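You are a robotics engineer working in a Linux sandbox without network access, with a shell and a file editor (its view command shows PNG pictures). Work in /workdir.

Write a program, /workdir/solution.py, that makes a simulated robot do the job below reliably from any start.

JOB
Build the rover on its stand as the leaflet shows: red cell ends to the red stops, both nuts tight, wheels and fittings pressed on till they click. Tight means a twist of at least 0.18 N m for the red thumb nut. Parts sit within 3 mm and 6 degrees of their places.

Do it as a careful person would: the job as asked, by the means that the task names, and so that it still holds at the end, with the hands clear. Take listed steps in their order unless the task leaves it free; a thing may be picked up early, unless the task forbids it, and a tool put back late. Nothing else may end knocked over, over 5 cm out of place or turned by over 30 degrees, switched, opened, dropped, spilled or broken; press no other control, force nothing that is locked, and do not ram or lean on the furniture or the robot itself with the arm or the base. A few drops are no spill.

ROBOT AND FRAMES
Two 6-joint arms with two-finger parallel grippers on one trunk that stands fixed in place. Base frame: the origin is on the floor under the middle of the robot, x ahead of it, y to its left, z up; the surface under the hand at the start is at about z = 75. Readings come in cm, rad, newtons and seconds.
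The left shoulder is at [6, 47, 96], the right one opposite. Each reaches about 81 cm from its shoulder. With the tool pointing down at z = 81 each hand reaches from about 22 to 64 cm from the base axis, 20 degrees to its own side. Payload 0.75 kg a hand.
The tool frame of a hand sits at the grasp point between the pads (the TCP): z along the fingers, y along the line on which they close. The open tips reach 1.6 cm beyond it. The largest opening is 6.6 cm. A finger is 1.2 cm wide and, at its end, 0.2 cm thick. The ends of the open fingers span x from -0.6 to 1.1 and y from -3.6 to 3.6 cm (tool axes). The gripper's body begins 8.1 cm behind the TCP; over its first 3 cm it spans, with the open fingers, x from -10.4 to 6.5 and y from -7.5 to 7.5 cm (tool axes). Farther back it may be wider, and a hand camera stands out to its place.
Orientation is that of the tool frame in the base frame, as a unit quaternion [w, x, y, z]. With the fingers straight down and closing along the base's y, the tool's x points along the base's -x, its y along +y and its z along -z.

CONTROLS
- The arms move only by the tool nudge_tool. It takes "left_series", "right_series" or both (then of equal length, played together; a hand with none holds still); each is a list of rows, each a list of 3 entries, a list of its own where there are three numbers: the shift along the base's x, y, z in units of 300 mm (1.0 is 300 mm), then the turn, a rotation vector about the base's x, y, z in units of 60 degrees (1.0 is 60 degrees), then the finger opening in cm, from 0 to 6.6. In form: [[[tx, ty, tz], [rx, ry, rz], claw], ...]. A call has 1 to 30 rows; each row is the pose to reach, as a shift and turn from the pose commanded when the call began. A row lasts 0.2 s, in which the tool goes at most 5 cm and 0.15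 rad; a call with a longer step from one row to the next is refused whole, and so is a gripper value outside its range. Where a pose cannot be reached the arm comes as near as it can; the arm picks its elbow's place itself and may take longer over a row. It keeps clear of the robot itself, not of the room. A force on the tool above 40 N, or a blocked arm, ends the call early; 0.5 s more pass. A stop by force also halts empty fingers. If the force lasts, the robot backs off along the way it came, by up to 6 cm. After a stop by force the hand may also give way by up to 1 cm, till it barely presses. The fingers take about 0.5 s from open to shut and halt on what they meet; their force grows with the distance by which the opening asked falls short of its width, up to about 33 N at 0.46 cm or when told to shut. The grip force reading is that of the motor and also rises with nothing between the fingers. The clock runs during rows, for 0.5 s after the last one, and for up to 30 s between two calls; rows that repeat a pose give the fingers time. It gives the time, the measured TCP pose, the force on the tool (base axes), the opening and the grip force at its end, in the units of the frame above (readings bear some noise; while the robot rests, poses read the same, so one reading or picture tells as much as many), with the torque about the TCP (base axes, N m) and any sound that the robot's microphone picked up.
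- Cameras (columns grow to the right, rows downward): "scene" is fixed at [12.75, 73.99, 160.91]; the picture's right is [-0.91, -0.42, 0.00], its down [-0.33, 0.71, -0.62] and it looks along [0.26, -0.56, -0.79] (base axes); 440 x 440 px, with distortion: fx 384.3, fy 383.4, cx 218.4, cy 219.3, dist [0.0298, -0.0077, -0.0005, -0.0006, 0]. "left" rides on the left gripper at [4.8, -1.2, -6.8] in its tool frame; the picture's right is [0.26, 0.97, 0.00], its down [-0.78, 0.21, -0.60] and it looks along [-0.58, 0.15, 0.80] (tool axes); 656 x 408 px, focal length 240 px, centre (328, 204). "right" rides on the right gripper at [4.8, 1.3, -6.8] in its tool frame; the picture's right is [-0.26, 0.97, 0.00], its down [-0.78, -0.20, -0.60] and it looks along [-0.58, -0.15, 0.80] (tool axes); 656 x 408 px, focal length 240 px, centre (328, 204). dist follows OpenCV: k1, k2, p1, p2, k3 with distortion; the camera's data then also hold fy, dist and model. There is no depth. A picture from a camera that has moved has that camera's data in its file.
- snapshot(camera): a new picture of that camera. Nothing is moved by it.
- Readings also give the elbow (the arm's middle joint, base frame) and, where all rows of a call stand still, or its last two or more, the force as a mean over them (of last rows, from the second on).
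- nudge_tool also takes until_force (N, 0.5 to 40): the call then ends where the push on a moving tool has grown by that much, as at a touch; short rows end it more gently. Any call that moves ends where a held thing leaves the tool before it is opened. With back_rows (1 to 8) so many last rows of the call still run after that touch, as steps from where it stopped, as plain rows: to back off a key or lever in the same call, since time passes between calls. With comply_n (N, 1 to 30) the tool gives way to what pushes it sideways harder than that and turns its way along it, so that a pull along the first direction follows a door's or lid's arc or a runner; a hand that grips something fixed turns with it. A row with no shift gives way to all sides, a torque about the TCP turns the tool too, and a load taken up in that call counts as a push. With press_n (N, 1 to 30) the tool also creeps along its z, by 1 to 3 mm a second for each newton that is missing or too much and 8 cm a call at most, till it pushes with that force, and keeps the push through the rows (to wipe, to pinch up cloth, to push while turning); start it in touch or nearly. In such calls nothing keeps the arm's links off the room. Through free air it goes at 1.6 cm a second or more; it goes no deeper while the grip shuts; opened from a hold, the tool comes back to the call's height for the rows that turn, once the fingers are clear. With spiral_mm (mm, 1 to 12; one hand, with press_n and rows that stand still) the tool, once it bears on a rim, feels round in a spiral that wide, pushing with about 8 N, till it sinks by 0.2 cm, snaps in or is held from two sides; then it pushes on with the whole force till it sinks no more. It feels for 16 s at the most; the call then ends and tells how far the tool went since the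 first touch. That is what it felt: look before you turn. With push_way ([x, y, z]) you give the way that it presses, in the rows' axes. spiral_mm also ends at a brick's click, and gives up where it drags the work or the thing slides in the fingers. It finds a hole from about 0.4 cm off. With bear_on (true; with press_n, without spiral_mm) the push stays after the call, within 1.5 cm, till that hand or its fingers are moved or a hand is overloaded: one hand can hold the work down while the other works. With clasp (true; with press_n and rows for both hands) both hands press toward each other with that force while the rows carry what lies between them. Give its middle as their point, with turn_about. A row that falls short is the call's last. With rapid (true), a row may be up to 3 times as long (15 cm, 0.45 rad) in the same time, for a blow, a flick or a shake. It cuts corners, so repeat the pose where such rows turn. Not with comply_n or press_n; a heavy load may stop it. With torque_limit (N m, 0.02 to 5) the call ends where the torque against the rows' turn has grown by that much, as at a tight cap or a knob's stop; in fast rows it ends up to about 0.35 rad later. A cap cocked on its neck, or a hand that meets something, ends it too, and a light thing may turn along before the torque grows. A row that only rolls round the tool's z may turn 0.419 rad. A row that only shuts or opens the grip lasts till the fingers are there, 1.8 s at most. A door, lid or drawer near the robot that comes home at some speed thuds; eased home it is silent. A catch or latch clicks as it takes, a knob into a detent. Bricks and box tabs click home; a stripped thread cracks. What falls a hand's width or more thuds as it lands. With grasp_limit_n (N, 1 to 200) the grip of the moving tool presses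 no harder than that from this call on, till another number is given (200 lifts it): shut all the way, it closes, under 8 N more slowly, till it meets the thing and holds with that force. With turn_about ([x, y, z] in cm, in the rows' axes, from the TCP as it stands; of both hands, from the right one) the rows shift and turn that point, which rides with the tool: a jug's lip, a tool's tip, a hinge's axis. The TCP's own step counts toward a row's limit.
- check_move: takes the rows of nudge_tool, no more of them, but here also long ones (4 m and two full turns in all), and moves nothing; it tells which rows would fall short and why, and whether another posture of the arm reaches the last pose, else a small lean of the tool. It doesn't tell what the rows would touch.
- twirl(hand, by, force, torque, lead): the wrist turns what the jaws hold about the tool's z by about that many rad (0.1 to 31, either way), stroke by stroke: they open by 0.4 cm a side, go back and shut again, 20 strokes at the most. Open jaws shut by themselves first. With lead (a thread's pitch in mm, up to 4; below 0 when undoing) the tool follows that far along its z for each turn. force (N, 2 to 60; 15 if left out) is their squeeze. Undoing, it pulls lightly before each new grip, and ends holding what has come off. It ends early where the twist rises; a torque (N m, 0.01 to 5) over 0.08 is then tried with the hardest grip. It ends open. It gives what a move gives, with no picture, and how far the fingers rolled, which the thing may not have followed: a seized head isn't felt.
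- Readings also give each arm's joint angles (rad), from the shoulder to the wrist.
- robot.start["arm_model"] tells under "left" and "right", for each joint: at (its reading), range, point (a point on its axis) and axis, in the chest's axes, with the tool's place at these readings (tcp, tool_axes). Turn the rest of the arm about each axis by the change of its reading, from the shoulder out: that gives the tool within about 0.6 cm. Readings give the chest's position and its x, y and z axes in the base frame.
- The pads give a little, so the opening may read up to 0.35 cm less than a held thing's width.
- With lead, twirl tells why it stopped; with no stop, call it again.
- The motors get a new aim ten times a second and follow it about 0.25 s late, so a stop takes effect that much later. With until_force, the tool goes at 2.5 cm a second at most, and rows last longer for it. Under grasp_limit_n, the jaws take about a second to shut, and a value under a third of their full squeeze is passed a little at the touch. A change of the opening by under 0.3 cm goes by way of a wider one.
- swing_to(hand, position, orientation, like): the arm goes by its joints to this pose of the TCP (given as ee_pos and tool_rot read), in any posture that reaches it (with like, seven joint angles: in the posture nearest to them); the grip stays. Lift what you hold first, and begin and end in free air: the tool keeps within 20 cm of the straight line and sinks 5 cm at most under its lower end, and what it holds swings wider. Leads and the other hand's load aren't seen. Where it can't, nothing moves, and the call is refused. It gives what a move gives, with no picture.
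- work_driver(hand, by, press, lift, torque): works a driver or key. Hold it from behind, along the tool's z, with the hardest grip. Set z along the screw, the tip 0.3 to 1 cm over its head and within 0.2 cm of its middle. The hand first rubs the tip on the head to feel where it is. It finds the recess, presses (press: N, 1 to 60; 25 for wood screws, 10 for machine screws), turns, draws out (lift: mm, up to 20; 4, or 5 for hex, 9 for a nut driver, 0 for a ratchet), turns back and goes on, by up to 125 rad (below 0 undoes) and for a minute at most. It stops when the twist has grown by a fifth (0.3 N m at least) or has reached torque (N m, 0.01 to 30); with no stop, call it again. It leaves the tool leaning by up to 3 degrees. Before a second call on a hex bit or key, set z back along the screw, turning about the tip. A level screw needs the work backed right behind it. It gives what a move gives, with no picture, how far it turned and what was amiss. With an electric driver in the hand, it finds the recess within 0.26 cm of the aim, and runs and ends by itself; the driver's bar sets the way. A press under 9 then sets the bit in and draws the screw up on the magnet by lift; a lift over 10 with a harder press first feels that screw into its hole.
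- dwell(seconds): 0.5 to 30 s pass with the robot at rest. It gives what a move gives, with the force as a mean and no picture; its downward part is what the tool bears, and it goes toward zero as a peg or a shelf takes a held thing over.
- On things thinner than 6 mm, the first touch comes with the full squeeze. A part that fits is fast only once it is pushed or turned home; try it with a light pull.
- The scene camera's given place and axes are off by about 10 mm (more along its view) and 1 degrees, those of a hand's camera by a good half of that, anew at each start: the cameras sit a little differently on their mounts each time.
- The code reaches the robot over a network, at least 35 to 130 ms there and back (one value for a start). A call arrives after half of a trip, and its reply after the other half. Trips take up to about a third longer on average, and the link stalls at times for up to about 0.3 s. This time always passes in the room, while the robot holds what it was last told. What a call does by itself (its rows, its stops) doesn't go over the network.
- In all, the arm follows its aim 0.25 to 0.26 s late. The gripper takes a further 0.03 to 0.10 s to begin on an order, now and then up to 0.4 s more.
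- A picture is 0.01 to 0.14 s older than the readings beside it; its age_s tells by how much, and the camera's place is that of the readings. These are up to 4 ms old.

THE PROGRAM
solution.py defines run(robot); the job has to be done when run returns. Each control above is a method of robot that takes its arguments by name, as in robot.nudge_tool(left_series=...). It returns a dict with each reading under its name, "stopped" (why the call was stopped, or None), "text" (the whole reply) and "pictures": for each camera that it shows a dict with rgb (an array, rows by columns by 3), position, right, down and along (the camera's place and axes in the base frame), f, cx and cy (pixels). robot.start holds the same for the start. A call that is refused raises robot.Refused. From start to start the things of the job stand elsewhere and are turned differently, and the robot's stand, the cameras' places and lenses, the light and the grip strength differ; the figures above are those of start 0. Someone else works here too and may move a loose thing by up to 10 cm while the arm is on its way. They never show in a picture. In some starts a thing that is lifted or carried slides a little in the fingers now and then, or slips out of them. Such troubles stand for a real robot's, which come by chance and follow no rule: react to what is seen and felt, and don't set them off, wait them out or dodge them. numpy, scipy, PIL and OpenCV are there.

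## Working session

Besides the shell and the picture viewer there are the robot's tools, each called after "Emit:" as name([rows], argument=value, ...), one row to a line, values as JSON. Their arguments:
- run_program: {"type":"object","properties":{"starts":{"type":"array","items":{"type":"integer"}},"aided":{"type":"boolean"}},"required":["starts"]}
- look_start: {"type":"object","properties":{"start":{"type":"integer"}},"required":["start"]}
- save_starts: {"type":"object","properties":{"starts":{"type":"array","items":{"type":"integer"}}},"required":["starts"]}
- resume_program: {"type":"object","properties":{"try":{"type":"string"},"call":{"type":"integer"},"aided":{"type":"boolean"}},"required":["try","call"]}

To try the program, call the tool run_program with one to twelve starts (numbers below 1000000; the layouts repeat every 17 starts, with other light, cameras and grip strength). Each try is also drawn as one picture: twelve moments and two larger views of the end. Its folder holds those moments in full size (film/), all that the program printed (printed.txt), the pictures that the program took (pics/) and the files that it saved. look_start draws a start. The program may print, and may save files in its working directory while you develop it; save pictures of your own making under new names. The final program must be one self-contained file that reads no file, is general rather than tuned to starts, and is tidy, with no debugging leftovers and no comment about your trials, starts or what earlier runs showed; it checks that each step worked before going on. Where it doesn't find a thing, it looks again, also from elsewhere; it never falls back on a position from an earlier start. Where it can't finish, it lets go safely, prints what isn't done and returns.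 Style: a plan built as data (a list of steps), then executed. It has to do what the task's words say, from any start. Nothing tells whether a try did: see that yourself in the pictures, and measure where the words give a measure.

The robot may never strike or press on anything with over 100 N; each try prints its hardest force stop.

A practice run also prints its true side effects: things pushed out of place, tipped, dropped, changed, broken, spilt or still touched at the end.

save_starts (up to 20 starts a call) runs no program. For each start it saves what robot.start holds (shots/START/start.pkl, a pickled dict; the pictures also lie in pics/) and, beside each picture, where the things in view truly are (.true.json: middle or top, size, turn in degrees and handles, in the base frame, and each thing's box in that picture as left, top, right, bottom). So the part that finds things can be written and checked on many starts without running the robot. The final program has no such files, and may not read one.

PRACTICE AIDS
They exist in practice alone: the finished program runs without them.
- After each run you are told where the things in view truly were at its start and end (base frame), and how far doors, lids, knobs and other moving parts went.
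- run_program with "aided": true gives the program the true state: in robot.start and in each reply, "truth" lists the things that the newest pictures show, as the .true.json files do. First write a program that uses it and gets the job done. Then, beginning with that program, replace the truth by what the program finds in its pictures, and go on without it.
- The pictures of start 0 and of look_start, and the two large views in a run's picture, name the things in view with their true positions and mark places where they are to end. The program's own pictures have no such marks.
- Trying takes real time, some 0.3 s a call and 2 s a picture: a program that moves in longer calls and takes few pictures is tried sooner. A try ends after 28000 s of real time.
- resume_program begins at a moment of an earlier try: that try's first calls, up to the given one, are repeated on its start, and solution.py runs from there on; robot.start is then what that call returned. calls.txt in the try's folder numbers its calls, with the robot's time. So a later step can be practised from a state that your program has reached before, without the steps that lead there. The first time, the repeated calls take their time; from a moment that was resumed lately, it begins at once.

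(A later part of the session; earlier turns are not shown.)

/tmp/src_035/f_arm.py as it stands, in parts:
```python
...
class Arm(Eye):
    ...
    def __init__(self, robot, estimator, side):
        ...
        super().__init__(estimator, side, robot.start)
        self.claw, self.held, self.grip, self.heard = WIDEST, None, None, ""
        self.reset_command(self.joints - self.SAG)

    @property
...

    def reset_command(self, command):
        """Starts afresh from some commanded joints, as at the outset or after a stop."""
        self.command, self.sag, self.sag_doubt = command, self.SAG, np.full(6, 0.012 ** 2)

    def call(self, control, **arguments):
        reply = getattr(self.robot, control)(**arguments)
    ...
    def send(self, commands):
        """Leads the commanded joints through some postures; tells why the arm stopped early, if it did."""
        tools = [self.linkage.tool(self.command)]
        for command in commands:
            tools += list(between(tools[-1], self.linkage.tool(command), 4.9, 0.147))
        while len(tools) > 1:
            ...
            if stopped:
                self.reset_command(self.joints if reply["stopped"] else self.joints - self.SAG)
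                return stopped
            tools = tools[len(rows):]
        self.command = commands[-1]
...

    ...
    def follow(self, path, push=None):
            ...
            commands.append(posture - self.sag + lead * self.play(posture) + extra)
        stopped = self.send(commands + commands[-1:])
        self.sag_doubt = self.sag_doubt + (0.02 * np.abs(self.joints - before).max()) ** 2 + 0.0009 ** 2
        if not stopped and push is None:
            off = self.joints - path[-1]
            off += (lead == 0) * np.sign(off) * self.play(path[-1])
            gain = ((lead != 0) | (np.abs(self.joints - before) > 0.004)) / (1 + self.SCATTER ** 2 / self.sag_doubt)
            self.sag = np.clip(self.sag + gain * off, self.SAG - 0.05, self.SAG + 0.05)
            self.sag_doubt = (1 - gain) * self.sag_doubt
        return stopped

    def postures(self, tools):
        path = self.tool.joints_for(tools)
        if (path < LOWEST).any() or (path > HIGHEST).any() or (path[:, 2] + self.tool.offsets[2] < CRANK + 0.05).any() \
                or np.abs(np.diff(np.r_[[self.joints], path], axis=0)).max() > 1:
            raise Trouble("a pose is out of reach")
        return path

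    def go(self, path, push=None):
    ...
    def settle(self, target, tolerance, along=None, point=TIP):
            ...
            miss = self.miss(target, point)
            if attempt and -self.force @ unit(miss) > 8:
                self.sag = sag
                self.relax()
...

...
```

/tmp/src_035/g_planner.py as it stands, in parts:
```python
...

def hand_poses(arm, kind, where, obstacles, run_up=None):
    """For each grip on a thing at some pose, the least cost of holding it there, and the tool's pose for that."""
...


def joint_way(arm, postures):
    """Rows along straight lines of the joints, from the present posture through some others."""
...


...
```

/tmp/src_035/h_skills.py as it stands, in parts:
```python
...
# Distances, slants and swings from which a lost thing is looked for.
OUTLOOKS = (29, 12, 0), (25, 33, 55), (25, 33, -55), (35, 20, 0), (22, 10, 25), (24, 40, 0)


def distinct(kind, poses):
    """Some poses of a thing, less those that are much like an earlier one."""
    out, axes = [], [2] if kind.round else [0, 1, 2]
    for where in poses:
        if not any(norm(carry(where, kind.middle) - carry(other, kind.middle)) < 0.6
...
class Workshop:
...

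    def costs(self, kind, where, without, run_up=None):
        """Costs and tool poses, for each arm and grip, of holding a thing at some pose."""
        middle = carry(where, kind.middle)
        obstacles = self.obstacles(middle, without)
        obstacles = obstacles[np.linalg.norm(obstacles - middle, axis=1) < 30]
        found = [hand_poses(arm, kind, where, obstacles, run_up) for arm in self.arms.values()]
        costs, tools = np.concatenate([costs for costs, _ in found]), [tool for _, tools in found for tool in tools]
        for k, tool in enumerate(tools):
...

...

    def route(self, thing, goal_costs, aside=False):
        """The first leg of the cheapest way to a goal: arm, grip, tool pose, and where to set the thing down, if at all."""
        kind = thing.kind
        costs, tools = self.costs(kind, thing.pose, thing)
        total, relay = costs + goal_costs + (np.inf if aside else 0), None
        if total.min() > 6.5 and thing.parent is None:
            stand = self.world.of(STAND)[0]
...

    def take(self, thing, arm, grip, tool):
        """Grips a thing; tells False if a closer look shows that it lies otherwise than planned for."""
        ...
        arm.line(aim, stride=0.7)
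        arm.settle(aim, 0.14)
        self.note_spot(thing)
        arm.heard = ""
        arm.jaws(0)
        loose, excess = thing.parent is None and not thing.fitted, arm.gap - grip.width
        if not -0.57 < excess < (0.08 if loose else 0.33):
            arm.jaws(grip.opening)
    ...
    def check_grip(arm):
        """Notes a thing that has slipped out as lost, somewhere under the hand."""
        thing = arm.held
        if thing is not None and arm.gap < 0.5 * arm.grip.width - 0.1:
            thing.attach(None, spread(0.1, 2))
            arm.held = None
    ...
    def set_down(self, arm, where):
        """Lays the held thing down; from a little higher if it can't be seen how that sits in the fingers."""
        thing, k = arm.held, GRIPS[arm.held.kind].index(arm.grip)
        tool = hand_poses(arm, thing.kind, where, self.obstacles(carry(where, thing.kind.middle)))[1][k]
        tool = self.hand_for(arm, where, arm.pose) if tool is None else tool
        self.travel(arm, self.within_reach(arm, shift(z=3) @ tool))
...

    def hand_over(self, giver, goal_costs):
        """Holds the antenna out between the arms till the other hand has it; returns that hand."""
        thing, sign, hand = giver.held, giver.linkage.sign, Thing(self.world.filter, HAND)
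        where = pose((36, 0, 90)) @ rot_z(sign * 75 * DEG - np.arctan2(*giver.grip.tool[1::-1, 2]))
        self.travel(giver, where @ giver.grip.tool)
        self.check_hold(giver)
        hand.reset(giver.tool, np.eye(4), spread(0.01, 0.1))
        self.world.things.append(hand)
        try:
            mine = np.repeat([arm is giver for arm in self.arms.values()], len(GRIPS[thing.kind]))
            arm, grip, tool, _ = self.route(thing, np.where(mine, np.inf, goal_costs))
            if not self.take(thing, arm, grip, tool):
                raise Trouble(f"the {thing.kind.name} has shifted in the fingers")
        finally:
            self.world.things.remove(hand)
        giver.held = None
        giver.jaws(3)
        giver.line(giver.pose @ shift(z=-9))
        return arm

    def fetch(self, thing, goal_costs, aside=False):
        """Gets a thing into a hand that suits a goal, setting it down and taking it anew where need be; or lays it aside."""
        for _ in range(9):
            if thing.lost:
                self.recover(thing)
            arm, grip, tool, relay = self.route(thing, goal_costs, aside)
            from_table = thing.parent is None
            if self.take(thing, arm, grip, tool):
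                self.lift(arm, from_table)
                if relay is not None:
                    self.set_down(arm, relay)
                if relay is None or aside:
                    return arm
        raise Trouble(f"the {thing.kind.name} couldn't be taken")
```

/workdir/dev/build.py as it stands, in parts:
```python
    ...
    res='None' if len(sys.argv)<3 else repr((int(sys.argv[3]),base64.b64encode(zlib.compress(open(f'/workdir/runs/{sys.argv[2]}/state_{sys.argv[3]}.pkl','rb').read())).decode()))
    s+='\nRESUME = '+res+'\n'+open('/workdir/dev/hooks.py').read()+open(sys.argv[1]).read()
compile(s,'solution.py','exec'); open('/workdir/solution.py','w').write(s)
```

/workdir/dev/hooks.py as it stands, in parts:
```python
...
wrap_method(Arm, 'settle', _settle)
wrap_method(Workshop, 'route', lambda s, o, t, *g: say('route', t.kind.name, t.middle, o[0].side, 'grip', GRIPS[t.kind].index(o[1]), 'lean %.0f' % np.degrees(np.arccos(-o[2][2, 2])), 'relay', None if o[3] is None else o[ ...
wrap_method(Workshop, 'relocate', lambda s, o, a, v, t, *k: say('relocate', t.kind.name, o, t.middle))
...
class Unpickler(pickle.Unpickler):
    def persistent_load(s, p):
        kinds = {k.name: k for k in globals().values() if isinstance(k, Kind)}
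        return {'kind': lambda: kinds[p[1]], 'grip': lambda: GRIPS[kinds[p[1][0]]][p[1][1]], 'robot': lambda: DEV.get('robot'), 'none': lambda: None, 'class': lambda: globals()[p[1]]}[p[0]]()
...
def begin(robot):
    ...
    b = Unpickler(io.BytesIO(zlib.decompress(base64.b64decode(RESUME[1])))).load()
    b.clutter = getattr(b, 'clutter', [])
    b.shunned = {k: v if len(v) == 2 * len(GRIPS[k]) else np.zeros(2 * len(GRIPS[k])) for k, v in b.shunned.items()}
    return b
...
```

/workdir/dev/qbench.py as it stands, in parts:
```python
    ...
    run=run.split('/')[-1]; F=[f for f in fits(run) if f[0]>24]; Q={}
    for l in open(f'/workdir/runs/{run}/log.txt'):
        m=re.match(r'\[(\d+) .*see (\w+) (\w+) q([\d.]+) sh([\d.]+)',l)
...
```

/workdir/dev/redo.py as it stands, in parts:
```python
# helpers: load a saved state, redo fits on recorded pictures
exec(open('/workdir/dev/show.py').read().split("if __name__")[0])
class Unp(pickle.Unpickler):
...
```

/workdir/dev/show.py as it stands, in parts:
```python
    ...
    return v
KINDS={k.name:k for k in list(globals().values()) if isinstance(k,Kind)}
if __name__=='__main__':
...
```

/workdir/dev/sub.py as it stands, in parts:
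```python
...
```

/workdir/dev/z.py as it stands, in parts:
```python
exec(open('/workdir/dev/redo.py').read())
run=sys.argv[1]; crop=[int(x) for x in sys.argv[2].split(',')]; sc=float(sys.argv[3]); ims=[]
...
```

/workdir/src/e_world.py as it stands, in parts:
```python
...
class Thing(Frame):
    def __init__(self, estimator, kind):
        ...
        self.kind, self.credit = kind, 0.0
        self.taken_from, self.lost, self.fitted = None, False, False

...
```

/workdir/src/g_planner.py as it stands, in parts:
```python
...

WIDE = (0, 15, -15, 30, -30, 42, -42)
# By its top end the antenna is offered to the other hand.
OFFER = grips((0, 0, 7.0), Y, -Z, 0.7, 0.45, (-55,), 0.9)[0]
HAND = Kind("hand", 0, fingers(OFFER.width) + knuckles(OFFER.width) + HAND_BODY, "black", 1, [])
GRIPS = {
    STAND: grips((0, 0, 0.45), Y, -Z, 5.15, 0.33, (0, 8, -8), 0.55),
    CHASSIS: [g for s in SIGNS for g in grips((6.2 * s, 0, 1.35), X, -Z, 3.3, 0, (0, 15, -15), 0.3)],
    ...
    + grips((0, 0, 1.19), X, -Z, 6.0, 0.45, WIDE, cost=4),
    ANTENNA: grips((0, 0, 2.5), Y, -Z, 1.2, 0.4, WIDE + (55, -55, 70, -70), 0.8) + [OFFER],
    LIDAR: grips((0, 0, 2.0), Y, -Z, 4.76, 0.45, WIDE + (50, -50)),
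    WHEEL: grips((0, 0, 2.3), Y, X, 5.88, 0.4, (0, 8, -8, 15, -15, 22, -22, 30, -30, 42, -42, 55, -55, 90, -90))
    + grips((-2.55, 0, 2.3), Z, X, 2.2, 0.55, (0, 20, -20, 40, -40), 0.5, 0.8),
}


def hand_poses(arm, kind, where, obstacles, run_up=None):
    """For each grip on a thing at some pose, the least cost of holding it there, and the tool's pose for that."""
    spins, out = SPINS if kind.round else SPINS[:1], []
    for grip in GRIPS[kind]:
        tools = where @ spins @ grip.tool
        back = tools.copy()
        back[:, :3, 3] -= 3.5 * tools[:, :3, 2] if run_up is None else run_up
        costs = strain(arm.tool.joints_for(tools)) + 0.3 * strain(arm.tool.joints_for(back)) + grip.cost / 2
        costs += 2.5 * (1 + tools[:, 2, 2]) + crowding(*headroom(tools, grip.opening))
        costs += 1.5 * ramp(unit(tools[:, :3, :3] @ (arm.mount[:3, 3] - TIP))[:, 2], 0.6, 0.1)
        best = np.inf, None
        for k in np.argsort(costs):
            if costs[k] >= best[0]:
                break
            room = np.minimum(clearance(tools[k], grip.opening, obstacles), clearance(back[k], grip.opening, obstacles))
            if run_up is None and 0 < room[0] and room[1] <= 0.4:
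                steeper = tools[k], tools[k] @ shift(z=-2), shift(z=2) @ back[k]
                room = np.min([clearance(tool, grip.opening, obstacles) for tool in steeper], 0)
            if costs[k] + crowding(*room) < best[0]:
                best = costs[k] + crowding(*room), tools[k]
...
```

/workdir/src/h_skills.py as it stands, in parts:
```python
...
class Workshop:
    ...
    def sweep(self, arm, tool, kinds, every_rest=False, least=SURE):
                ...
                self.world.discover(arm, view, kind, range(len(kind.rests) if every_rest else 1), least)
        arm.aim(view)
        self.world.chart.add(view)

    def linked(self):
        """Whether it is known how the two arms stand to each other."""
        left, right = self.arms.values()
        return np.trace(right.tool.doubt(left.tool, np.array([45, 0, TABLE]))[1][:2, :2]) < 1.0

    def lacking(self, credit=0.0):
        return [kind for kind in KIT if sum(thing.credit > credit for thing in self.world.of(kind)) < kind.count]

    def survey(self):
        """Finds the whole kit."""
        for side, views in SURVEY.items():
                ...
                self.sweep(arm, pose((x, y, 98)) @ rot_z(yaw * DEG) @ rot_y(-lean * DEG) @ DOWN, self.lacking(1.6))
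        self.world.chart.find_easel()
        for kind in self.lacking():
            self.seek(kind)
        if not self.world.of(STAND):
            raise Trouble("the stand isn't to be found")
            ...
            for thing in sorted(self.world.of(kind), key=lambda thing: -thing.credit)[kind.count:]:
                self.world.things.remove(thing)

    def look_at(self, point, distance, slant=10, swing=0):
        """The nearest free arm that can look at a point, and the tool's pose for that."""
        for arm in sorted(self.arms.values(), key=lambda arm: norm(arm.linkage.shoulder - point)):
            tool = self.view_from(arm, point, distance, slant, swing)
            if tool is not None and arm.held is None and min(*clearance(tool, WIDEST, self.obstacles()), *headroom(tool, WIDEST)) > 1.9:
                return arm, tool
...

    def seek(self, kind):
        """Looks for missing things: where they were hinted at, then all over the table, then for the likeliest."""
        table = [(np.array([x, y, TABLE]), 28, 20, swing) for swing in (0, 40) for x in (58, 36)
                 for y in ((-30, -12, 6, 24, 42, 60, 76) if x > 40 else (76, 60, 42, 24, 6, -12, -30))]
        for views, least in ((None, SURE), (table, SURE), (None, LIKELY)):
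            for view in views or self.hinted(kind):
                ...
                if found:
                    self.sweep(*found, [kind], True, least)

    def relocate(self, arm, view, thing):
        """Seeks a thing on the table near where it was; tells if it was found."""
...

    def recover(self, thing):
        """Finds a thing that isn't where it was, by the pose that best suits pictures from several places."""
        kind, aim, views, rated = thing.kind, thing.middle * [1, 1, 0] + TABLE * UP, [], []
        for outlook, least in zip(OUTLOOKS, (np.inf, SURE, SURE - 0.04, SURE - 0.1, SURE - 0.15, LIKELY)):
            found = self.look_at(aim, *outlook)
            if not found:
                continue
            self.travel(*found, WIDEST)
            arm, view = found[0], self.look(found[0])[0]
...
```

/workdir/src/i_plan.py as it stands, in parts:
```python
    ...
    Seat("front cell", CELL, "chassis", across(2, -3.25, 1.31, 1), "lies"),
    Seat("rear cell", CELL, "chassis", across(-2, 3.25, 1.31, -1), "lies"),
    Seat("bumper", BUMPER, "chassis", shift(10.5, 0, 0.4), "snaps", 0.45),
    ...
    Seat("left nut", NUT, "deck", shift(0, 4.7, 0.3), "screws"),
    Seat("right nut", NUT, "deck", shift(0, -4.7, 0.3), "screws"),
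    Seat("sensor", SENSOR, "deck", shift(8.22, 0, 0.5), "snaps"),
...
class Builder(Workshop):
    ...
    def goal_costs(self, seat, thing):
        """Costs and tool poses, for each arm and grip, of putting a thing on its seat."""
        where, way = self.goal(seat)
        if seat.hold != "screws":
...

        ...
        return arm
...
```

```bash
cd /workdir && cat > /tmp/e1.py <<'E'
exec(open('dev/sub.py').read())
sub('f_arm',
'''        self.claw, self.held, self.grip, self.heard = WIDEST, None, None, ""
        self.reset_command(self.joints - self.SAG)
''','''        self.claw, self.held, self.grip, self.heard = WIDEST, None, None, ""
        self.command, self.sag, self.sag_doubt, self.adrift = self.joints - self.SAG, self.SAG, np.full(6, 0.012 ** 2), False
''',
'''    def reset_command(self, command):
        """Starts afresh from some commanded joints, as at the outset or after a stop."""
        self.command, self.sag, self.sag_doubt = command, self.SAG, np.full(6, 0.012 ** 2)

''','',
'''        tools = [self.linkage.tool(self.command)]
        for command in commands:
''','''        tools, commands = [self.linkage.tool(self.command)], np.clip(commands, LOWEST + 0.002, HIGHEST - 0.002)
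        for command in commands:
''',
'''                self.reset_command(self.joints if reply["stopped"] else self.joints - self.SAG)
                return stopped
''','''                self.command = self.joints if reply["stopped"] else self.linkage.joints(tools[len(rows)])
                self.sag, self.sag_doubt, self.adrift = self.SAG, np.full(6, 0.025 ** 2), True
                return stopped
''',
'''        stopped = self.send(commands + commands[-1:])
        self.sag_doubt = self.sag_doubt + (0.02 * np.abs(self.joints - before).max()) ** 2 + 0.0009 ** 2
        if not stopped and push is None:
            off = self.joints - path[-1]
            off += (lead == 0) * np.sign(off) * self.play(path[-1])
            gain = ((lead != 0) | (np.abs(self.joints - before) > 0.004)) / (1 + self.SCATTER ** 2 / self.sag_doubt)
            self.sag = np.clip(self.sag + gain * off, self.SAG - 0.05, self.SAG + 0.05)
            self.sag_doubt = (1 - gain) * self.sag_doubt
        return stopped
''','''        stopped = self.send(commands + commands[-1:])
        travel = np.abs(self.joints - before)
        self.sag_doubt = self.sag_doubt + (0.02 * travel.max()) ** 2 + 0.0009 ** 2
        if not stopped and push is None:
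            off = self.joints - self.command - self.sag + lead * self.play(path[-1])
            off += (lead == 0) * np.sign(off) * self.play(path[-1])
            gain = ((lead != 0) | (travel > 0.004)) / (1 + self.SCATTER ** 2 / self.sag_doubt)
            self.learn(self.sag + gain * off, travel.max() > 0.25)
            self.sag_doubt = (1 - gain) * self.sag_doubt
        return stopped

    def learn(self, sag, far):
        """Takes in how the joints lag. After a long move, an odd lag means that the command isn't where it was thought to be."""
        if far and (self.adrift or np.abs(sag - self.SAG).max() > 0.036):
            self.command, sag, self.adrift = self.command + sag - self.SAG, self.SAG, False
        self.sag = np.clip(sag, self.SAG - 0.06, self.SAG + 0.06)
''',
'''            if attempt and -self.force @ unit(miss) > 8:
''','''            if attempt and max(-self.force @ unit(miss), norm(self.force) - 6) > 8:
''')
E
python /tmp/e1.py; sed -n 45,95p src/f_arm.py
```

```text
        return reply

    def send(self, commands):
        """Leads the commanded joints through some postures; tells why the arm stopped early, if it did."""
        tools, commands = [self.linkage.tool(self.command)], np.clip(commands, LOWEST + 0.002, HIGHEST - 0.002)
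        for command in commands:
            tools += list(between(tools[-1], self.linkage.tool(command), 4.9, 0.147))
        while len(tools) > 1:
            rows = []
            for tool in tools[1:31]:
                step = step_between(tools[0], tool)
                if norm(step[3:]) > 2.8:
                    break
                rows.append([(step[:3] / 30).tolist(), (step[3:] * 3 / PI).tolist(), float(self.claw)])
            reply = self.call("nudge_tool", **{self.side + "_series": rows})
            stopped = reply["stopped"] or next((key for key in reply if "out of reach" in key), None)
            if stopped:
                self.command = self.joints if reply["stopped"] else self.linkage.joints(tools[len(rows)])
                self.sag, self.sag_doubt, self.adrift = self.SAG, np.full(6, 0.025 ** 2), True
                return stopped
            tools = tools[len(rows):]
        self.command = commands[-1]
        return None

    def play(self, posture):
        tool = self.linkage.tool(posture)
        return self.PLAY + self.PLAY_PER_CM * norm((tool[:3, 3] - 12 * tool[:3, 2] - self.linkage.shoulder)[:2])

    def follow(self, path, push=None):
        """Goes through postures, one a row. With push (N, base axes) it is taken to end in touch."""
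        lead, last, commands, before = np.zeros(6), self.joints, [], self.joints
        for posture in path:
            moving = np.abs(posture - last) > 0.0009
            lead, last = np.where(moving, np.sign(posture - last), lead), np.where(moving, posture, last)
            extra = 0 if push is None else self.linkage.jacobian(posture)[:3].T @ push / 100 / self.STIFFNESS
            commands.append(posture - self.sag + lead * self.play(posture) + extra)
        stopped = self.send(commands + commands[-1:])
        travel = np.abs(self.joints - before)
        self.sag_doubt = self.sag_doubt + (0.02 * travel.max()) ** 2 + 0.0009 ** 2
        if not stopped and push is None:
            off = self.joints - self.command - self.sag + lead * self.play(path[-1])
            off += (lead == 0) * np.sign(off) * self.play(path[-1])
            gain = ((lead != 0) | (travel > 0.004)) / (1 + self.SCATTER ** 2 / self.sag_doubt)
            self.learn(self.sag + gain * off, travel.max() > 0.25)
            self.sag_doubt = (1 - gain) * self.sag_doubt
        return stopped

    def learn(self, sag, far):
        """Takes in how the joints lag. After a long move, an odd lag means that the command isn't where it was thought to be."""
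        if far and (self.adrift or np.abs(sag - self.SAG).max() > 0.036):
            self.command, sag, self.adrift = self.command + sag - self.SAG, self.SAG, False
```

```bash
cd /workdir && cat > /tmp/e2.py <<'E'
exec(open('dev/sub.py').read())
sub('g_planner',
'''WIDE = (0, 15, -15, 30, -30, 42, -42)
# By its top end the antenna is offered to the other hand.
OFFER = grips((0, 0, 7.0), Y, -Z, 0.7, 0.45, (-55,), 0.9)[0]
HAND = Kind("hand", 0, fingers(OFFER.width) + knuckles(OFFER.width) + HAND_BODY, "black", 1, [])
GRIPS = {
''','''WIDE, FEW = (0, 15, -15, 30, -30, 42, -42), (0, 20, -20, 38, -38)
FITTING_GRIPS = {
''',
'''(55, -55, 70, -70), 0.8) + [OFFER],''','''(55, -55, 70, -70), 0.8),''',
'''    + grips((-2.55, 0, 2.3), Z, X, 2.2, 0.55, (0, 20, -20, 40, -40), 0.5, 0.8),
}
''','''    + grips((-2.55, 0, 2.3), Z, X, 2.2, 0.55, (0, 20, -20, 40, -40), 0.5, 0.8),
}
# By its top end the antenna is offered to the other hand.
OFFER = grips((0, 0, 7.0), Y, -Z, 0.7, 0.45, (-55,), 0.9)[0]
# These only take a thing up, as when it has fallen against another or on its back.
SPARE_GRIPS = {
    MOTOR: [g for z in (0.8, 4.5) for g in grips((0, 0, z), Y, X, 2.46, 0.45, FEW, 0.4, 5)],
    CELL: [g for z in (0.9, 5.6) for g in grips((0, 0, z), Y, X, 1.8, 0.35, FEW, 0.4, 5)],
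    BUMPER: [g for s in SIGNS for g in grips((0.33, 3.7 * s, 0.68), X, Z, 2.23, 0.4, FEW[:3], cost=5)]
    + [g for s in SIGNS for t in SIGNS for g in grips((0.05, 3.7 * s, 0.68), Z, t * X, 1.37, 0.25, FEW[:3], cost=5)],
    NUT: grips((0, 0, 0.95), Y, Z, 2.55, 0.25, FEW, cost=5, tip=TIP * Z),
    BOARD: [g for x in (-1.3, 1.3) for g in grips((x, 0, 1.19), Y, Z, 4.8, 0.35, FEW, cost=5)],
    ANTENNA: [OFFER],
    LIDAR: grips((0, 0, 1.5), Y, Z, 4.76, 0.45, FEW, cost=5),
}
GRIPS = {kind: FITTING_GRIPS[kind] + SPARE_GRIPS.get(kind, []) for kind in KIT}


@functools.cache
def hand_kind(gap):
    """A hand as a thing that the other one must keep clear of."""
    return Kind("hand", 0, fingers(gap) + knuckles(gap) + HAND_BODY, "black", 1, [])
''')
s=open('src/h_skills.py').read()
a=s.index('    def route(self'); b=s.index('    def take(self')
s=s[:a]+'''    def relays(self, thing, goal_costs, aside=False):
        """For each arm and grip: the cost of going on to a goal by way of the table, and where the thing is set down first."""
        stand = self.world.of(STAND)[0]
        places = [where for where in self.resting_places(thing) if not aside or norm(where[:2, 3] - stand.middle[:2]) > 18]
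        if not places:
            return goal_costs + np.inf, [None] * len(goal_costs)
        table = np.array([self.costs(thing.kind, where, thing)[0] for where in places])
        onward = (table + goal_costs).min(1)
        for _ in range(2):
            onward = np.minimum(onward, (table + (table + onward[:, None]).min(0) + 2.5).min(1))
        sums = table + onward[:, None] + 2
        return sums.min(0), [places[k] for k in sums.argmin(0)]

    def meeting(self, thing, giver, grip, wanted):
        """The cheapest way to hold a thing out for the other hand, whose grips have some further costs: cost and tool pose."""
        wanted = np.where(np.repeat([arm is giver for arm in self.arms.values()], len(GRIPS[thing.kind])), np.inf, wanted)
        hand, best = hand_kind(grip.width), (np.inf, None)
        for lean, roll in itertools.product((40, 55, 70), range(0, 360, 45)):
            tool = pose((37, 0, 94)) @ rot_z(giver.linkage.sign * 75 * DEG) @ rot_y(-lean * DEG) @ DOWN @ rot_z(roll * DEG)
            cost = strain(giver.tool.joints_for(tool))
            if cost < best[0]:
                cost += (self.costs(thing.kind, tool @ inv(grip.tool), thing, more=carry(tool, hand.fine)[::2])[0] + wanted).min()
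                best = min(best, (cost, tool), key=lambda entry: entry[0])
        return best

    def route(self, thing, goal_costs, aside=False):
        """The first leg of the cheapest way to a goal: arm, grip, tool pose, and where the thing goes first, if anywhere."""
        kind, arms, count = thing.kind, list(self.arms.values()), len(GRIPS[thing.kind])
        costs, tools = self.costs(kind, thing.pose, thing)
        total, stops = costs + goal_costs + (np.inf if aside else 0), [None] * len(costs)
        if total.min() > 6.5 and (thing.parent is None or self.holder(thing)) and np.isfinite(costs.min()):
            further, places = self.relays(thing, goal_costs, aside)
            if (costs + further).min() < total.min():
                total, stops = costs + further, places
            if np.isinf(total.min()) and thing.parent is None and not aside:
                stops = [MID_AIR] * len(costs)
                for k in np.argsort(costs)[:min(np.isfinite(costs).sum(), 8)]:
                    total[k] = costs[k] + self.meeting(thing, arms[k // count], GRIPS[kind][k % count], np.minimum(goal_costs, further))[0]
        if np.isinf(total.min()):
            raise Hemmed(f"no grip takes the {kind.name} to its place")
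        k = total.argmin()
        self.last_grip = kind, k
        return arms[k // count], GRIPS[kind][k % count], tools[k], stops[k]

'''+s[b:]
a=s.index('    def hand_over(self')
s=s[:a]+'''    def hand_over(self, giver, goal_costs):
        """Holds a thing out between the arms till the other hand has it; returns that hand, and where it is to set the thing down."""
        thing, sign = giver.held, giver.linkage.sign
        hand = Thing(self.world.filter, hand_kind(giver.grip.width))
        if giver.grip is OFFER:
            tool = pose((36, 0, 90)) @ rot_z(sign * 75 * DEG - np.arctan2(*OFFER.tool[1::-1, 2])) @ OFFER.tool
        else:
            tool = self.meeting(thing, giver, giver.grip, np.minimum(goal_costs, self.relays(thing, goal_costs)[0]))[1]
        if tool is None:
            raise Trouble(f"the other hand can't take the {thing.kind.name}")
        self.travel(giver, tool)
        self.check_hold(giver)
        hand.reset(giver.tool, np.eye(4), spread(0.01, 0.1))
        self.world.things.append(hand)
        try:
            arm, grip, tool, relay = self.route(thing, goal_costs)
            if not self.take(thing, arm, grip, tool):
                raise Trouble(f"the {thing.kind.name} has shifted in the fingers")
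        finally:
            self.world.things.remove(hand)
        giver.held = None
        giver.jaws(max(giver.grip.opening, 3))
        giver.line(giver.pose @ shift(z=-9))
        return arm, relay

    def free(self, thing):
        """Lays aside the loose neighbour that leaves the fingers no room at a thing; tells if there was one."""
        things = self.world.things
        for other in sorted(things, key=lambda other: norm(other.middle - thing.middle))[1:4]:
            if other.parent is None and not other.fitted and other.kind.size < 6:
                self.world.things = [each for each in things if each is not other]
                cost = self.costs(thing.kind, thing.pose, thing)[0].min()
                self.world.things = things
                if cost < min(self.costs(thing.kind, thing.pose, thing)[0].min() - 3, 20):
                    self.fetch(other, np.zeros(2 * len(GRIPS[other.kind])), True)
                    return True
        return False

    def fetch(self, thing, goal_costs, aside=False):
        """Gets a thing into a hand that suits a goal, by way of the table or the other hand where need be; or lays it aside."""
        for _ in range(10):
            if thing.lost:
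                self.recover(thing)
            from_table = thing.parent is None
            try:
                arm, grip, tool, relay = self.route(thing, goal_costs, aside)
            except Hemmed:
                if aside or not from_table or not self.free(thing):
                    thing.lost = from_table
                    raise
                continue
            if self.take(thing, arm, grip, tool):
                self.lift(arm, from_table)
                if relay is MID_AIR:
                    arm, relay = self.hand_over(arm, goal_costs)
                if relay is not None:
                    self.set_down(arm, relay)
                if relay is None or aside:
                    return arm
        raise Trouble(f"the {thing.kind.name} couldn't be taken")
'''
open('src/h_skills.py','w').write(s)
sub('h_skills',
'''OUTLOOKS = (29, 12, 0), (25, 33, 55), (25, 33, -55), (35, 20, 0), (22, 10, 25), (24, 40, 0)
''','''OUTLOOKS = (29, 12, 0), (25, 33, 55), (25, 33, -55), (35, 20, 0), (22, 10, 25), (24, 40, 0)
MID_AIR = "the other hand"


class Hemmed(Trouble):
    """No grip will do for a thing as it lies."""
''',
'''    def costs(self, kind, where, without, run_up=None):
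        """Costs and tool poses, for each arm and grip, of holding a thing at some pose."""
        middle = carry(where, kind.middle)
        obstacles = self.obstacles(middle, without)
        obstacles = obstacles[np.linalg.norm(obstacles - middle, axis=1) < 30]
        found = [hand_poses(arm, kind, where, obstacles, run_up) for arm in self.arms.values()]
''','''    def costs(self, kind, where, without, run_up=None, more=()):
        """Costs and tool poses, for each arm and grip, of holding a thing at some pose, among all else and some more points."""
        middle = carry(where, kind.middle)
        obstacles = np.r_[self.obstacles(middle, without), np.reshape(more, (-1, 3))]
        obstacles = obstacles[np.linalg.norm(obstacles - middle, axis=1) < 30]
        found = [hand_poses(arm, kind, where, obstacles, run_up) for arm in self.arms.values()]
''',
'''        costs, tools = self.costs(kind, thing.pose, thing)
        total, stops''','''        costs, tools = self.costs(kind, thing.pose, thing)
        costs = np.where(np.repeat([arm.held is thing for arm in arms], count), np.inf, costs)
        total, stops''',
'''more=carry(tool, hand.fine)[::2])''','''more=carry(tool, hand.fine))''',
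'''        arm.settle(aim, 0.14)
        self.note_spot(thing)
''','''        arm.settle(aim, 0.14)
        if norm(arm.miss(aim)) > 0.9:
            thing.lost = thing.parent is None and not thing.fitted
            raise Trouble(f"the fingers don't get round the {kind.name}")
        self.note_spot(thing)
''')
sub('i_plan',
'''        where, way = self.goal(seat)
        if seat.hold != "screws":
            return self.costs(seat.kind, where, thing, (seat.depth + 0.7) * way)
        arcs = [(grip, *self.arc(arm, where, thing, grip)) for arm in self.arms.values() for grip in GRIPS[seat.kind]]
''','''        where, way = self.goal(seat)
        fitting = FITTING_GRIPS[seat.kind]
        if seat.hold != "screws":
            costs, tools = self.costs(seat.kind, where, thing, (seat.depth + 0.7) * way)
            return np.where(np.tile([grip in fitting for grip in GRIPS[seat.kind]], 2), costs, np.inf), tools
        arcs = [(grip, *(self.arc(arm, where, thing, grip) if grip in fitting else (0, 0)))
                for arm in self.arms.values() for grip in GRIPS[seat.kind]]
''',
'''        costs = np.where(offers, np.inf, self.goal_costs(seat, thing)[0])
''','''        costs = self.goal_costs(seat, thing)[0]
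''',
'''            arm = self.hand_over(arm, costs)
''','''            arm, relay = self.hand_over(arm, costs)
            if relay is not None:
                self.set_down(arm, relay)
                arm = self.fetch(thing, costs)
''')
sub('dev/hooks.py',"None if o[3] is None else o[3][:3, 3]","o[3] if o[3] is None or o[3] is MID_AIR else o[3][:3, 3]",
"kinds = {k.name: k for k in globals().values() if isinstance(k, Kind)}","kinds = {k.name: k for k in [*globals().values(), hand_kind(0.7)] if isinstance(k, Kind)}",
"    b.clutter = getattr(b, 'clutter', [])\n","    for a in b.arms.values(): a.adrift = getattr(a, 'adrift', True)\n    for t in b.world.things: t.sought = getattr(t, 'sought', False)\n")
sub('dev/show.py',"KINDS={k.name:k for k in list(globals().values()) if isinstance(k,Kind)}","KINDS={k.name:k for k in list(globals().values())+[hand_kind(0.7)] if isinstance(k,Kind)}")
E
python /tmp/e2.py && cat dev/build.py dev/tools.py | cut -c1-200 | head -30
```

```text
# usage: build.py [tail.py [run_folder call]]
import sys,glob,base64,zlib
s=''.join(open(f).read() for f in sorted(glob.glob('/workdir/src/*.py')))
if len(sys.argv)>1:
    res='None' if len(sys.argv)<3 else repr((int(sys.argv[3]),base64.b64encode(zlib.compress(open(f'/workdir/runs/{sys.argv[2]}/state_{sys.argv[3]}.pkl','rb').read())).decode()))
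    s+='\nRESUME = '+res+'\n'+open('/workdir/dev/hooks.py').read()+open(sys.argv[1]).read()
compile(s,'solution.py','exec'); open('/workdir/solution.py','w').write(s)
import sys,glob,pickle,json,os,time
for _f in sorted(glob.glob('/workdir/src/*.py')): exec(compile(open(_f).read(),_f,'exec'),globals())
np.set_printoptions(precision=2,suppress=True,linewidth=170)
def campose(p): return pose(p['position'],Rotation.from_matrix(np.array([p['right'],p['down'],p['along']]).T).as_matrix())
def draw(view,solids,others=(),scale=2,crop=None,text='',raw=False,ev=True):
    im=np.clip(view.rgb,0,255).astype(np.uint8)[:,:,::-1]
    o=Outline(view,solids,others,spacing=3,most=1500)
    if crop is None:
        if o.count: lo=o.pixels.min(0)-14; hi=o.pixels.max(0)+14
        else: lo,hi=np.array([0,0]),np.array([656,408])
        crop=[int(max(0,lo[0])),int(max(0,lo[1])),int(min(656,hi[0])),int(min(408,hi[1]))]
    if scale>50: scale=min(scale/(crop[2]-crop[0]),0.75*scale/(crop[3]-crop[1]))
    im=cv2.resize(im[crop[1]:crop[3],crop[0]:crop[2]],None,fx=scale,fy=scale,interpolation=cv2.INTER_CUBIC)
    if not raw and o.count:
        s,e=o.evidence(3); good=match(s,e,np.zeros(o.count),1.)[2]
        for p,g in zip(o.pixels,good):
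            q=((p-crop[:2]+0.5)*scale-0.5)*16
            cv2.circle(im,(int(q[0]),int(q[1])),14,(0,255,0) if g>0.3 else (255,0,255),-1,cv2.LINE_AA,4)
    im=im[::-1,::-1].copy(); cv2.putText(im,text,(3,14),0,0.5,(0,255,255),1)
    return im
def montage(ims,cols,out='/workdir/v.png'):
    rows=[]
    for i in range(0,len(ims),cols):
```

```bash
cd /workdir && cat > /tmp/e3.py <<'E'
exec(open('dev/sub.py').read())
sub('h_skills',
'''        arm.aim(view)
        self.world.chart.add(view)
''','''        arm.aim(view)
        self.world.chart.add(view)
        return view

    def confirm(self, kinds):
        """Takes a close look at the things of some kinds that only one picture has shown, and forgets those that aren't there."""
        for thing in [thing for thing in self.world.things if thing.kind in kinds and not thing.fitted]:
            found = thing.credit < 1.15 and thing in self.world.things and self.look_at(thing.middle, 16 + thing.kind.size, 20, 15)
            if found:
                view = self.sweep(*found, [thing.kind], True)
                if thing in self.world.things and thing not in view.seen and exposure(view, thing.kind, thing.pose)[2] > 0.5:
                    self.world.things.remove(thing)
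''',
'''        self.world.chart.find_easel()
        for kind in self.lacking():
''','''        self.world.chart.find_easel()
        self.confirm(KIT)
        for kind in self.lacking():
''',
'''    def seek(self, kind):
        """Looks for missing things: where they were hinted at, then all over the table, then for the likeliest."""
''','''    def seek(self, kind, lowest=LIKELY):
        """Looks for missing things: where they were hinted at, then all over the table, then with a lower bar."""
''',
'''(table, SURE), (None, LIKELY)):''','''(table, SURE), (None, lowest)):''',
'''                    self.sweep(*found, [kind], True, least)
''','''                    self.sweep(*found, [kind], True, least)
                    self.confirm([kind] * (least == SURE and kind not in self.lacking()))
''',
'''    def recover(self, thing):
        """Finds a thing that isn't where it was, by the pose that best suits pictures from several places."""
        kind, aim, views, rated = thing.kind, thing.middle * [1, 1, 0] + TABLE * UP, [], []
        for outlook, least in zip(OUTLOOKS, (np.inf, SURE, SURE - 0.04, SURE - 0.1, SURE - 0.15, LIKELY)):
''','''    def recover(self, thing):
        """Finds a thing that isn't where it was, by the pose that best suits pictures from several places.

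        A doubtful find counts only once the whole table has been searched."""
        kind, aim, views, rated = thing.kind, thing.middle * [1, 1, 0] + TABLE * UP, [], []
        bars = (0.64, LIKELY) if thing.sought else (0.66, 0.66)
        for outlook, least in zip(OUTLOOKS, (np.inf, SURE, SURE - 0.04, SURE - 0.08, *bars)):
''',
'''        self.world.things.remove(thing)
        self.seek(kind)
        raise Trouble(f"the {kind.name} isn't where it was")
''','''        self.world.things.remove(thing)
        self.seek(kind, LIKELY if thing.sought else SURE)
        if kind in self.lacking():
            thing.lost = thing.sought = True
            self.world.things.append(thing)
        raise Trouble(f"the {kind.name} isn't where it was")
''')
sub('e_world','self.taken_from, self.lost, self.fitted = None, False, False','self.taken_from, self.lost, self.sought, self.fitted = None, False, False, False')
sub('i_plan',
'''            stuck, inside = was - short < 0.13, short < seat.depth - 0.2
            if seen is False or angle > 5 * DEG or inside and norm(offset) > seat.reach:
                return False
''','''            stuck, inside = was - short < 0.13, short < seat.depth - 0.2
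            if seen is False or angle > 5 * DEG or norm(offset) > seat.reach + 0.35 * (not inside) or stuck and short > seat.depth + 0.8:
                return False
''')
E
python /tmp/e3.py && cat > dev/falls.py <<'E'
# planning test: drop parts at random round the rover and see how often a route exists. usage: falls.py run n
exec(open('/workdir/dev/redo.py').read())
import re,collections
run,N=sys.argv[1],int(sys.argv[2]); only=sys.argv[3:]
log=open(f'/workdir/runs/{run}/log.txt').read(); rng=np.random.default_rng(1)
for name in ['front right motor','rear cell','bumper','right nut','sensor','board','antenna','scanner','front right wheel']:
    if only and name.split()[-1] not in only: continue
    c=int(re.findall(r'\[(\d+) \d+s\] STATE fit the '+name,log)[0]); b=state(run,c)
    b.shunned={k:np.zeros(2*len(GRIPS[k])) for k in KIT}
    seat=[s for s in SEATS if s.name==name][0]; t=b.choose(seat); k=t.kind; home=t.middle; goal=b.goal(seat)[0][:3,3]
    b.note_spot(t); costs=b.goal_costs(seat,t)[0]
    if k is ANTENNA:
        offers=np.tile([g is OFFER for g in GRIPS[k]],2); costs=np.where(offers,np.repeat(costs.reshape(2,-1).min(1)[::-1]+1,len(GRIPS[k])),costs)
    P=np.concatenate([carry(o.pose,o.kind.fine) for o in b.world.things if o is not t]); res=collections.defaultdict(list); t0=time.time()
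    for r,rest in enumerate(k.rests):
        for i in range(N):
            while True:
                m=(home+(goal-home)*rng.uniform(0,1.1)+rng.normal(size=3)*5)*[1,1,0]+(TABLE+.25)*UP
                w=pose(m)@rot_z(rng.uniform(0,6.3))@pose(-carry(rest,k.middle)*[1,1,0])@rest
                if k.hull.distance(carry(inv(w),P[np.linalg.norm(P-m,axis=1)<12])).min(initial=9)>0 and STAND.hull.distance(carry(inv(b.parts['stand'].pose),m[None]+UP))[0]>0: break
            t.local=w
            try: o=b.route(t,costs); out='d' if o[3] is None else 'H' if o[3] is MID_AIR else 'r'
            except Hemmed:
                f=b.fetch; b.fetch=lambda *a:None; out='f' if b.free(t) else 'X'; del b.fetch
                if out=='X' and os.environ.get('V'): print('   X',name,r,m.round(1),carry(inv(b.parts['stand'].pose),m).round(1),'pick %.1f'%b.costs(k,w,t)[0].min())
            res[r].append(out)
    print(name,' | '.join(''.join(v) for v in res.values()),'%.0fs'%(time.time()-t0),flush=True)
E
(V=1 timeout 560 python dev/falls.py 035_start58 10 > /tmp/f1.txt 2>&1 & V=1 timeout 560 python dev/falls.py 035_start66 10 > /tmp/f2.txt 2>&1; wait); grep -v "   X" /tmp/f1.txt /tmp/f2.txt
```

```text
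/tmp/f1.txt:front right motor rddddddddd | rrrrrrrrrr 7s
/tmp/f1.txt:rear cell dddddXdddd | rrrrrrrrrr 8s
/tmp/f2.txt:front right motor ddddddrddd | dddddddddd 3s
/tmp/f2.txt:rear cell dddddddfdd | rrrrrrrrrr 9s
```

```bash
cd /workdir && cat /tmp/f1.txt && cat > /tmp/p.py <<'E'
import faulthandler,sys; faulthandler.dump_traceback_later(25,exit=True)
sys.argv=['x','035_start58','2','bumper']; exec(open('/workdir/dev/falls.py').read())
E
python /tmp/p.py 2>&1 | tail -12
```

```text
front right motor rddddddddd | rrrrrrrrrr 7s
   X rear cell 0 [32.5 20.8 75.2] [10.  -0.6 -2.5] pick inf
rear cell dddddXdddd | rrrrrrrrrr 8s
Timeout (0:00:25)!
Thread 0x00007fe046b12780 (most recent call first):
  File "/workdir/src/g_planner.py", line 18 in clearance
  File "/workdir/src/g_planner.py", line 113 in hand_poses
  File "/workdir/src/h_skills.py", line 218 in costs
  File "/workdir/src/h_skills.py", line 279 in meeting
  File "/workdir/src/h_skills.py", line 296 in route
  File "<string>", line 22 in <module>
  File "/tmp/p.py", line 2 in <module>
```

```bash
cd /workdir && cat > /tmp/e4.py <<'E'
exec(open('dev/sub.py').read())
s=open('src/g_planner.py').read()
a=s.index('def hand_poses('); b=s.index('def joint_way(')
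s=s[:a]+'''def hand_pose(arm, kind, grip, where, obstacles, run_up=None):
    """The least cost of holding a thing at some pose by some grip, and the tool's pose for that."""
    tools = where @ (SPINS if kind.round else SPINS[:1]) @ grip.tool
    back = tools.copy()
    back[:, :3, 3] -= 3.5 * tools[:, :3, 2] if run_up is None else run_up
    costs = strain(arm.tool.joints_for(tools)) + 0.3 * strain(arm.tool.joints_for(back)) + grip.cost / 2
    costs += 2.5 * (1 + tools[:, 2, 2]) + crowding(*headroom(tools, grip.opening))
    costs += 1.5 * ramp(unit(tools[:, :3, :3] @ (arm.mount[:3, 3] - TIP))[:, 2], 0.6, 0.1)
    best = np.inf, None
    for k in np.argsort(costs):
        if costs[k] >= best[0]:
            break
        room = np.minimum(clearance(tools[k], grip.opening, obstacles), clearance(back[k], grip.opening, obstacles))
        if run_up is None and 0 < room[0] and room[1] <= 0.4:
            steeper = tools[k], tools[k] @ shift(z=-2), shift(z=2) @ back[k]
            room = np.min([clearance(tool, grip.opening, obstacles) for tool in steeper], 0)
        if costs[k] + crowding(*room) < best[0]:
            best = costs[k] + crowding(*room), tools[k]
    return best


'''+s[b:]
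open('src/g_planner.py','w').write(s)
s=open('src/h_skills.py').read()
a=s.index('    def meeting('); b=s.index('    def route(')
s=s[:a]+'''    def meeting(self, kind, giver, grip, further):
        """The cheapest way to hold a thing out for the other hand, whose grips have some further costs: cost and tool pose."""
        taker, further = next((arm, costs) for arm, costs in zip(self.arms.values(), further.reshape(2, -1)) if arm is not giver)
        hand, best = hand_kind(grip.width), (np.inf, None)
        points = np.r_[hand.coarse, hand.fine[hand.fine[:, 2] > -2]]
        for lean, roll in itertools.product((40, 55, 70), range(0, 360, 45)):
            tool = pose((37, 0, 94)) @ rot_z(giver.linkage.sign * 75 * DEG) @ rot_y(-lean * DEG) @ DOWN @ rot_z(roll * DEG)
            for other, cost in zip(GRIPS[kind], further + strain(giver.tool.joints_for(tool))):
                if cost + 1 < best[0] and other.tool[:3, 2] @ grip.tool[:3, 2] < 0.5:
                    cost += hand_pose(taker, kind, other, tool @ inv(grip.tool), carry(tool, points))[0]
                    best = min(best, (cost, tool), key=lambda entry: entry[0])
        return best

'''+s[b:]
open('src/h_skills.py','w').write(s)
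sub('h_skills',
'''    def costs(self, kind, where, without, run_up=None, more=()):
        """Costs and tool poses, for each arm and grip, of holding a thing at some pose, among all else and some more points."""
        middle = carry(where, kind.middle)
        obstacles = np.r_[self.obstacles(middle, without), np.reshape(more, (-1, 3))]
        obstacles = obstacles[np.linalg.norm(obstacles - middle, axis=1) < 30]
        found = [hand_poses(arm, kind, where, obstacles, run_up) for arm in self.arms.values()]
        costs, tools = np.concatenate([costs for costs, _ in found]), [tool for _, tools in found for tool in tools]
''','''    def costs(self, kind, where, without, run_up=None):
        """Costs and tool poses, for each arm and grip, of holding a thing at some pose."""
        middle = carry(where, kind.middle)
        obstacles = self.obstacles(middle, without)
        obstacles = obstacles[np.linalg.norm(obstacles - middle, axis=1) < 30]
        found = [hand_pose(arm, kind, grip, where, obstacles, run_up) for arm in self.arms.values() for grip in GRIPS[kind]]
        costs, tools = np.array([cost for cost, _ in found]), [tool for _, tool in found]
''',
'self.meeting(thing, arms[k // count]','self.meeting(kind, arms[k // count]',
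'self.meeting(thing, giver, giver.grip,','self.meeting(thing.kind, giver, giver.grip,',
'''        thing, k = arm.held, GRIPS[arm.held.kind].index(arm.grip)
        tool = hand_poses(arm, thing.kind, where, self.obstacles(carry(where, thing.kind.middle)))[1][k]
''','''        thing = arm.held
        tool = hand_pose(arm, thing.kind, arm.grip, where, self.obstacles(carry(where, thing.kind.middle)))[1]
''')
E
python /tmp/e4.py; grep -n "hand_poses" src/*.py dev/*.py | cut -c1-100; (V=1 timeout 100 python dev/falls.py 035_start58 4 bumper nut sensor > /tmp/f1.txt 2>&1 & V=1 timeout 100 python dev/falls.py 035_start58 4 board antenna scanner wheel > /tmp/f2.txt 2>&1; wait); cat /tmp/f1.txt /tmp/f2.txt
```

```text
   X bumper 0 [31.7 43.5 75.2] [-12.6  -2.2  -2.5] pick inf
   X bumper 0 [36.5 17.4 75.2] [13.3  3.5 -2.5] pick inf
   X bumper 3 [26.1 32.8 75.2] [-1.7 -7.4 -2.5] pick inf
bumper XdXd | dddH | HHHH | HHXH 30s
right nut dddd | HHHH | dddd | ddrH 15s
board dddd | HHHH 36s
   X antenna 1 [25.8 10.4 75.2] [20.7 -7.  -2.5] pick inf
antenna dddd | dXdd 0s
   X scanner 0 [69.2  2.9 75.2] [26.7 36.6 -2.5] pick inf
scanner dXdd | drdd | HHHH | Hddd 9s
front right wheel dddd | HrrH | rrrr 9s
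```

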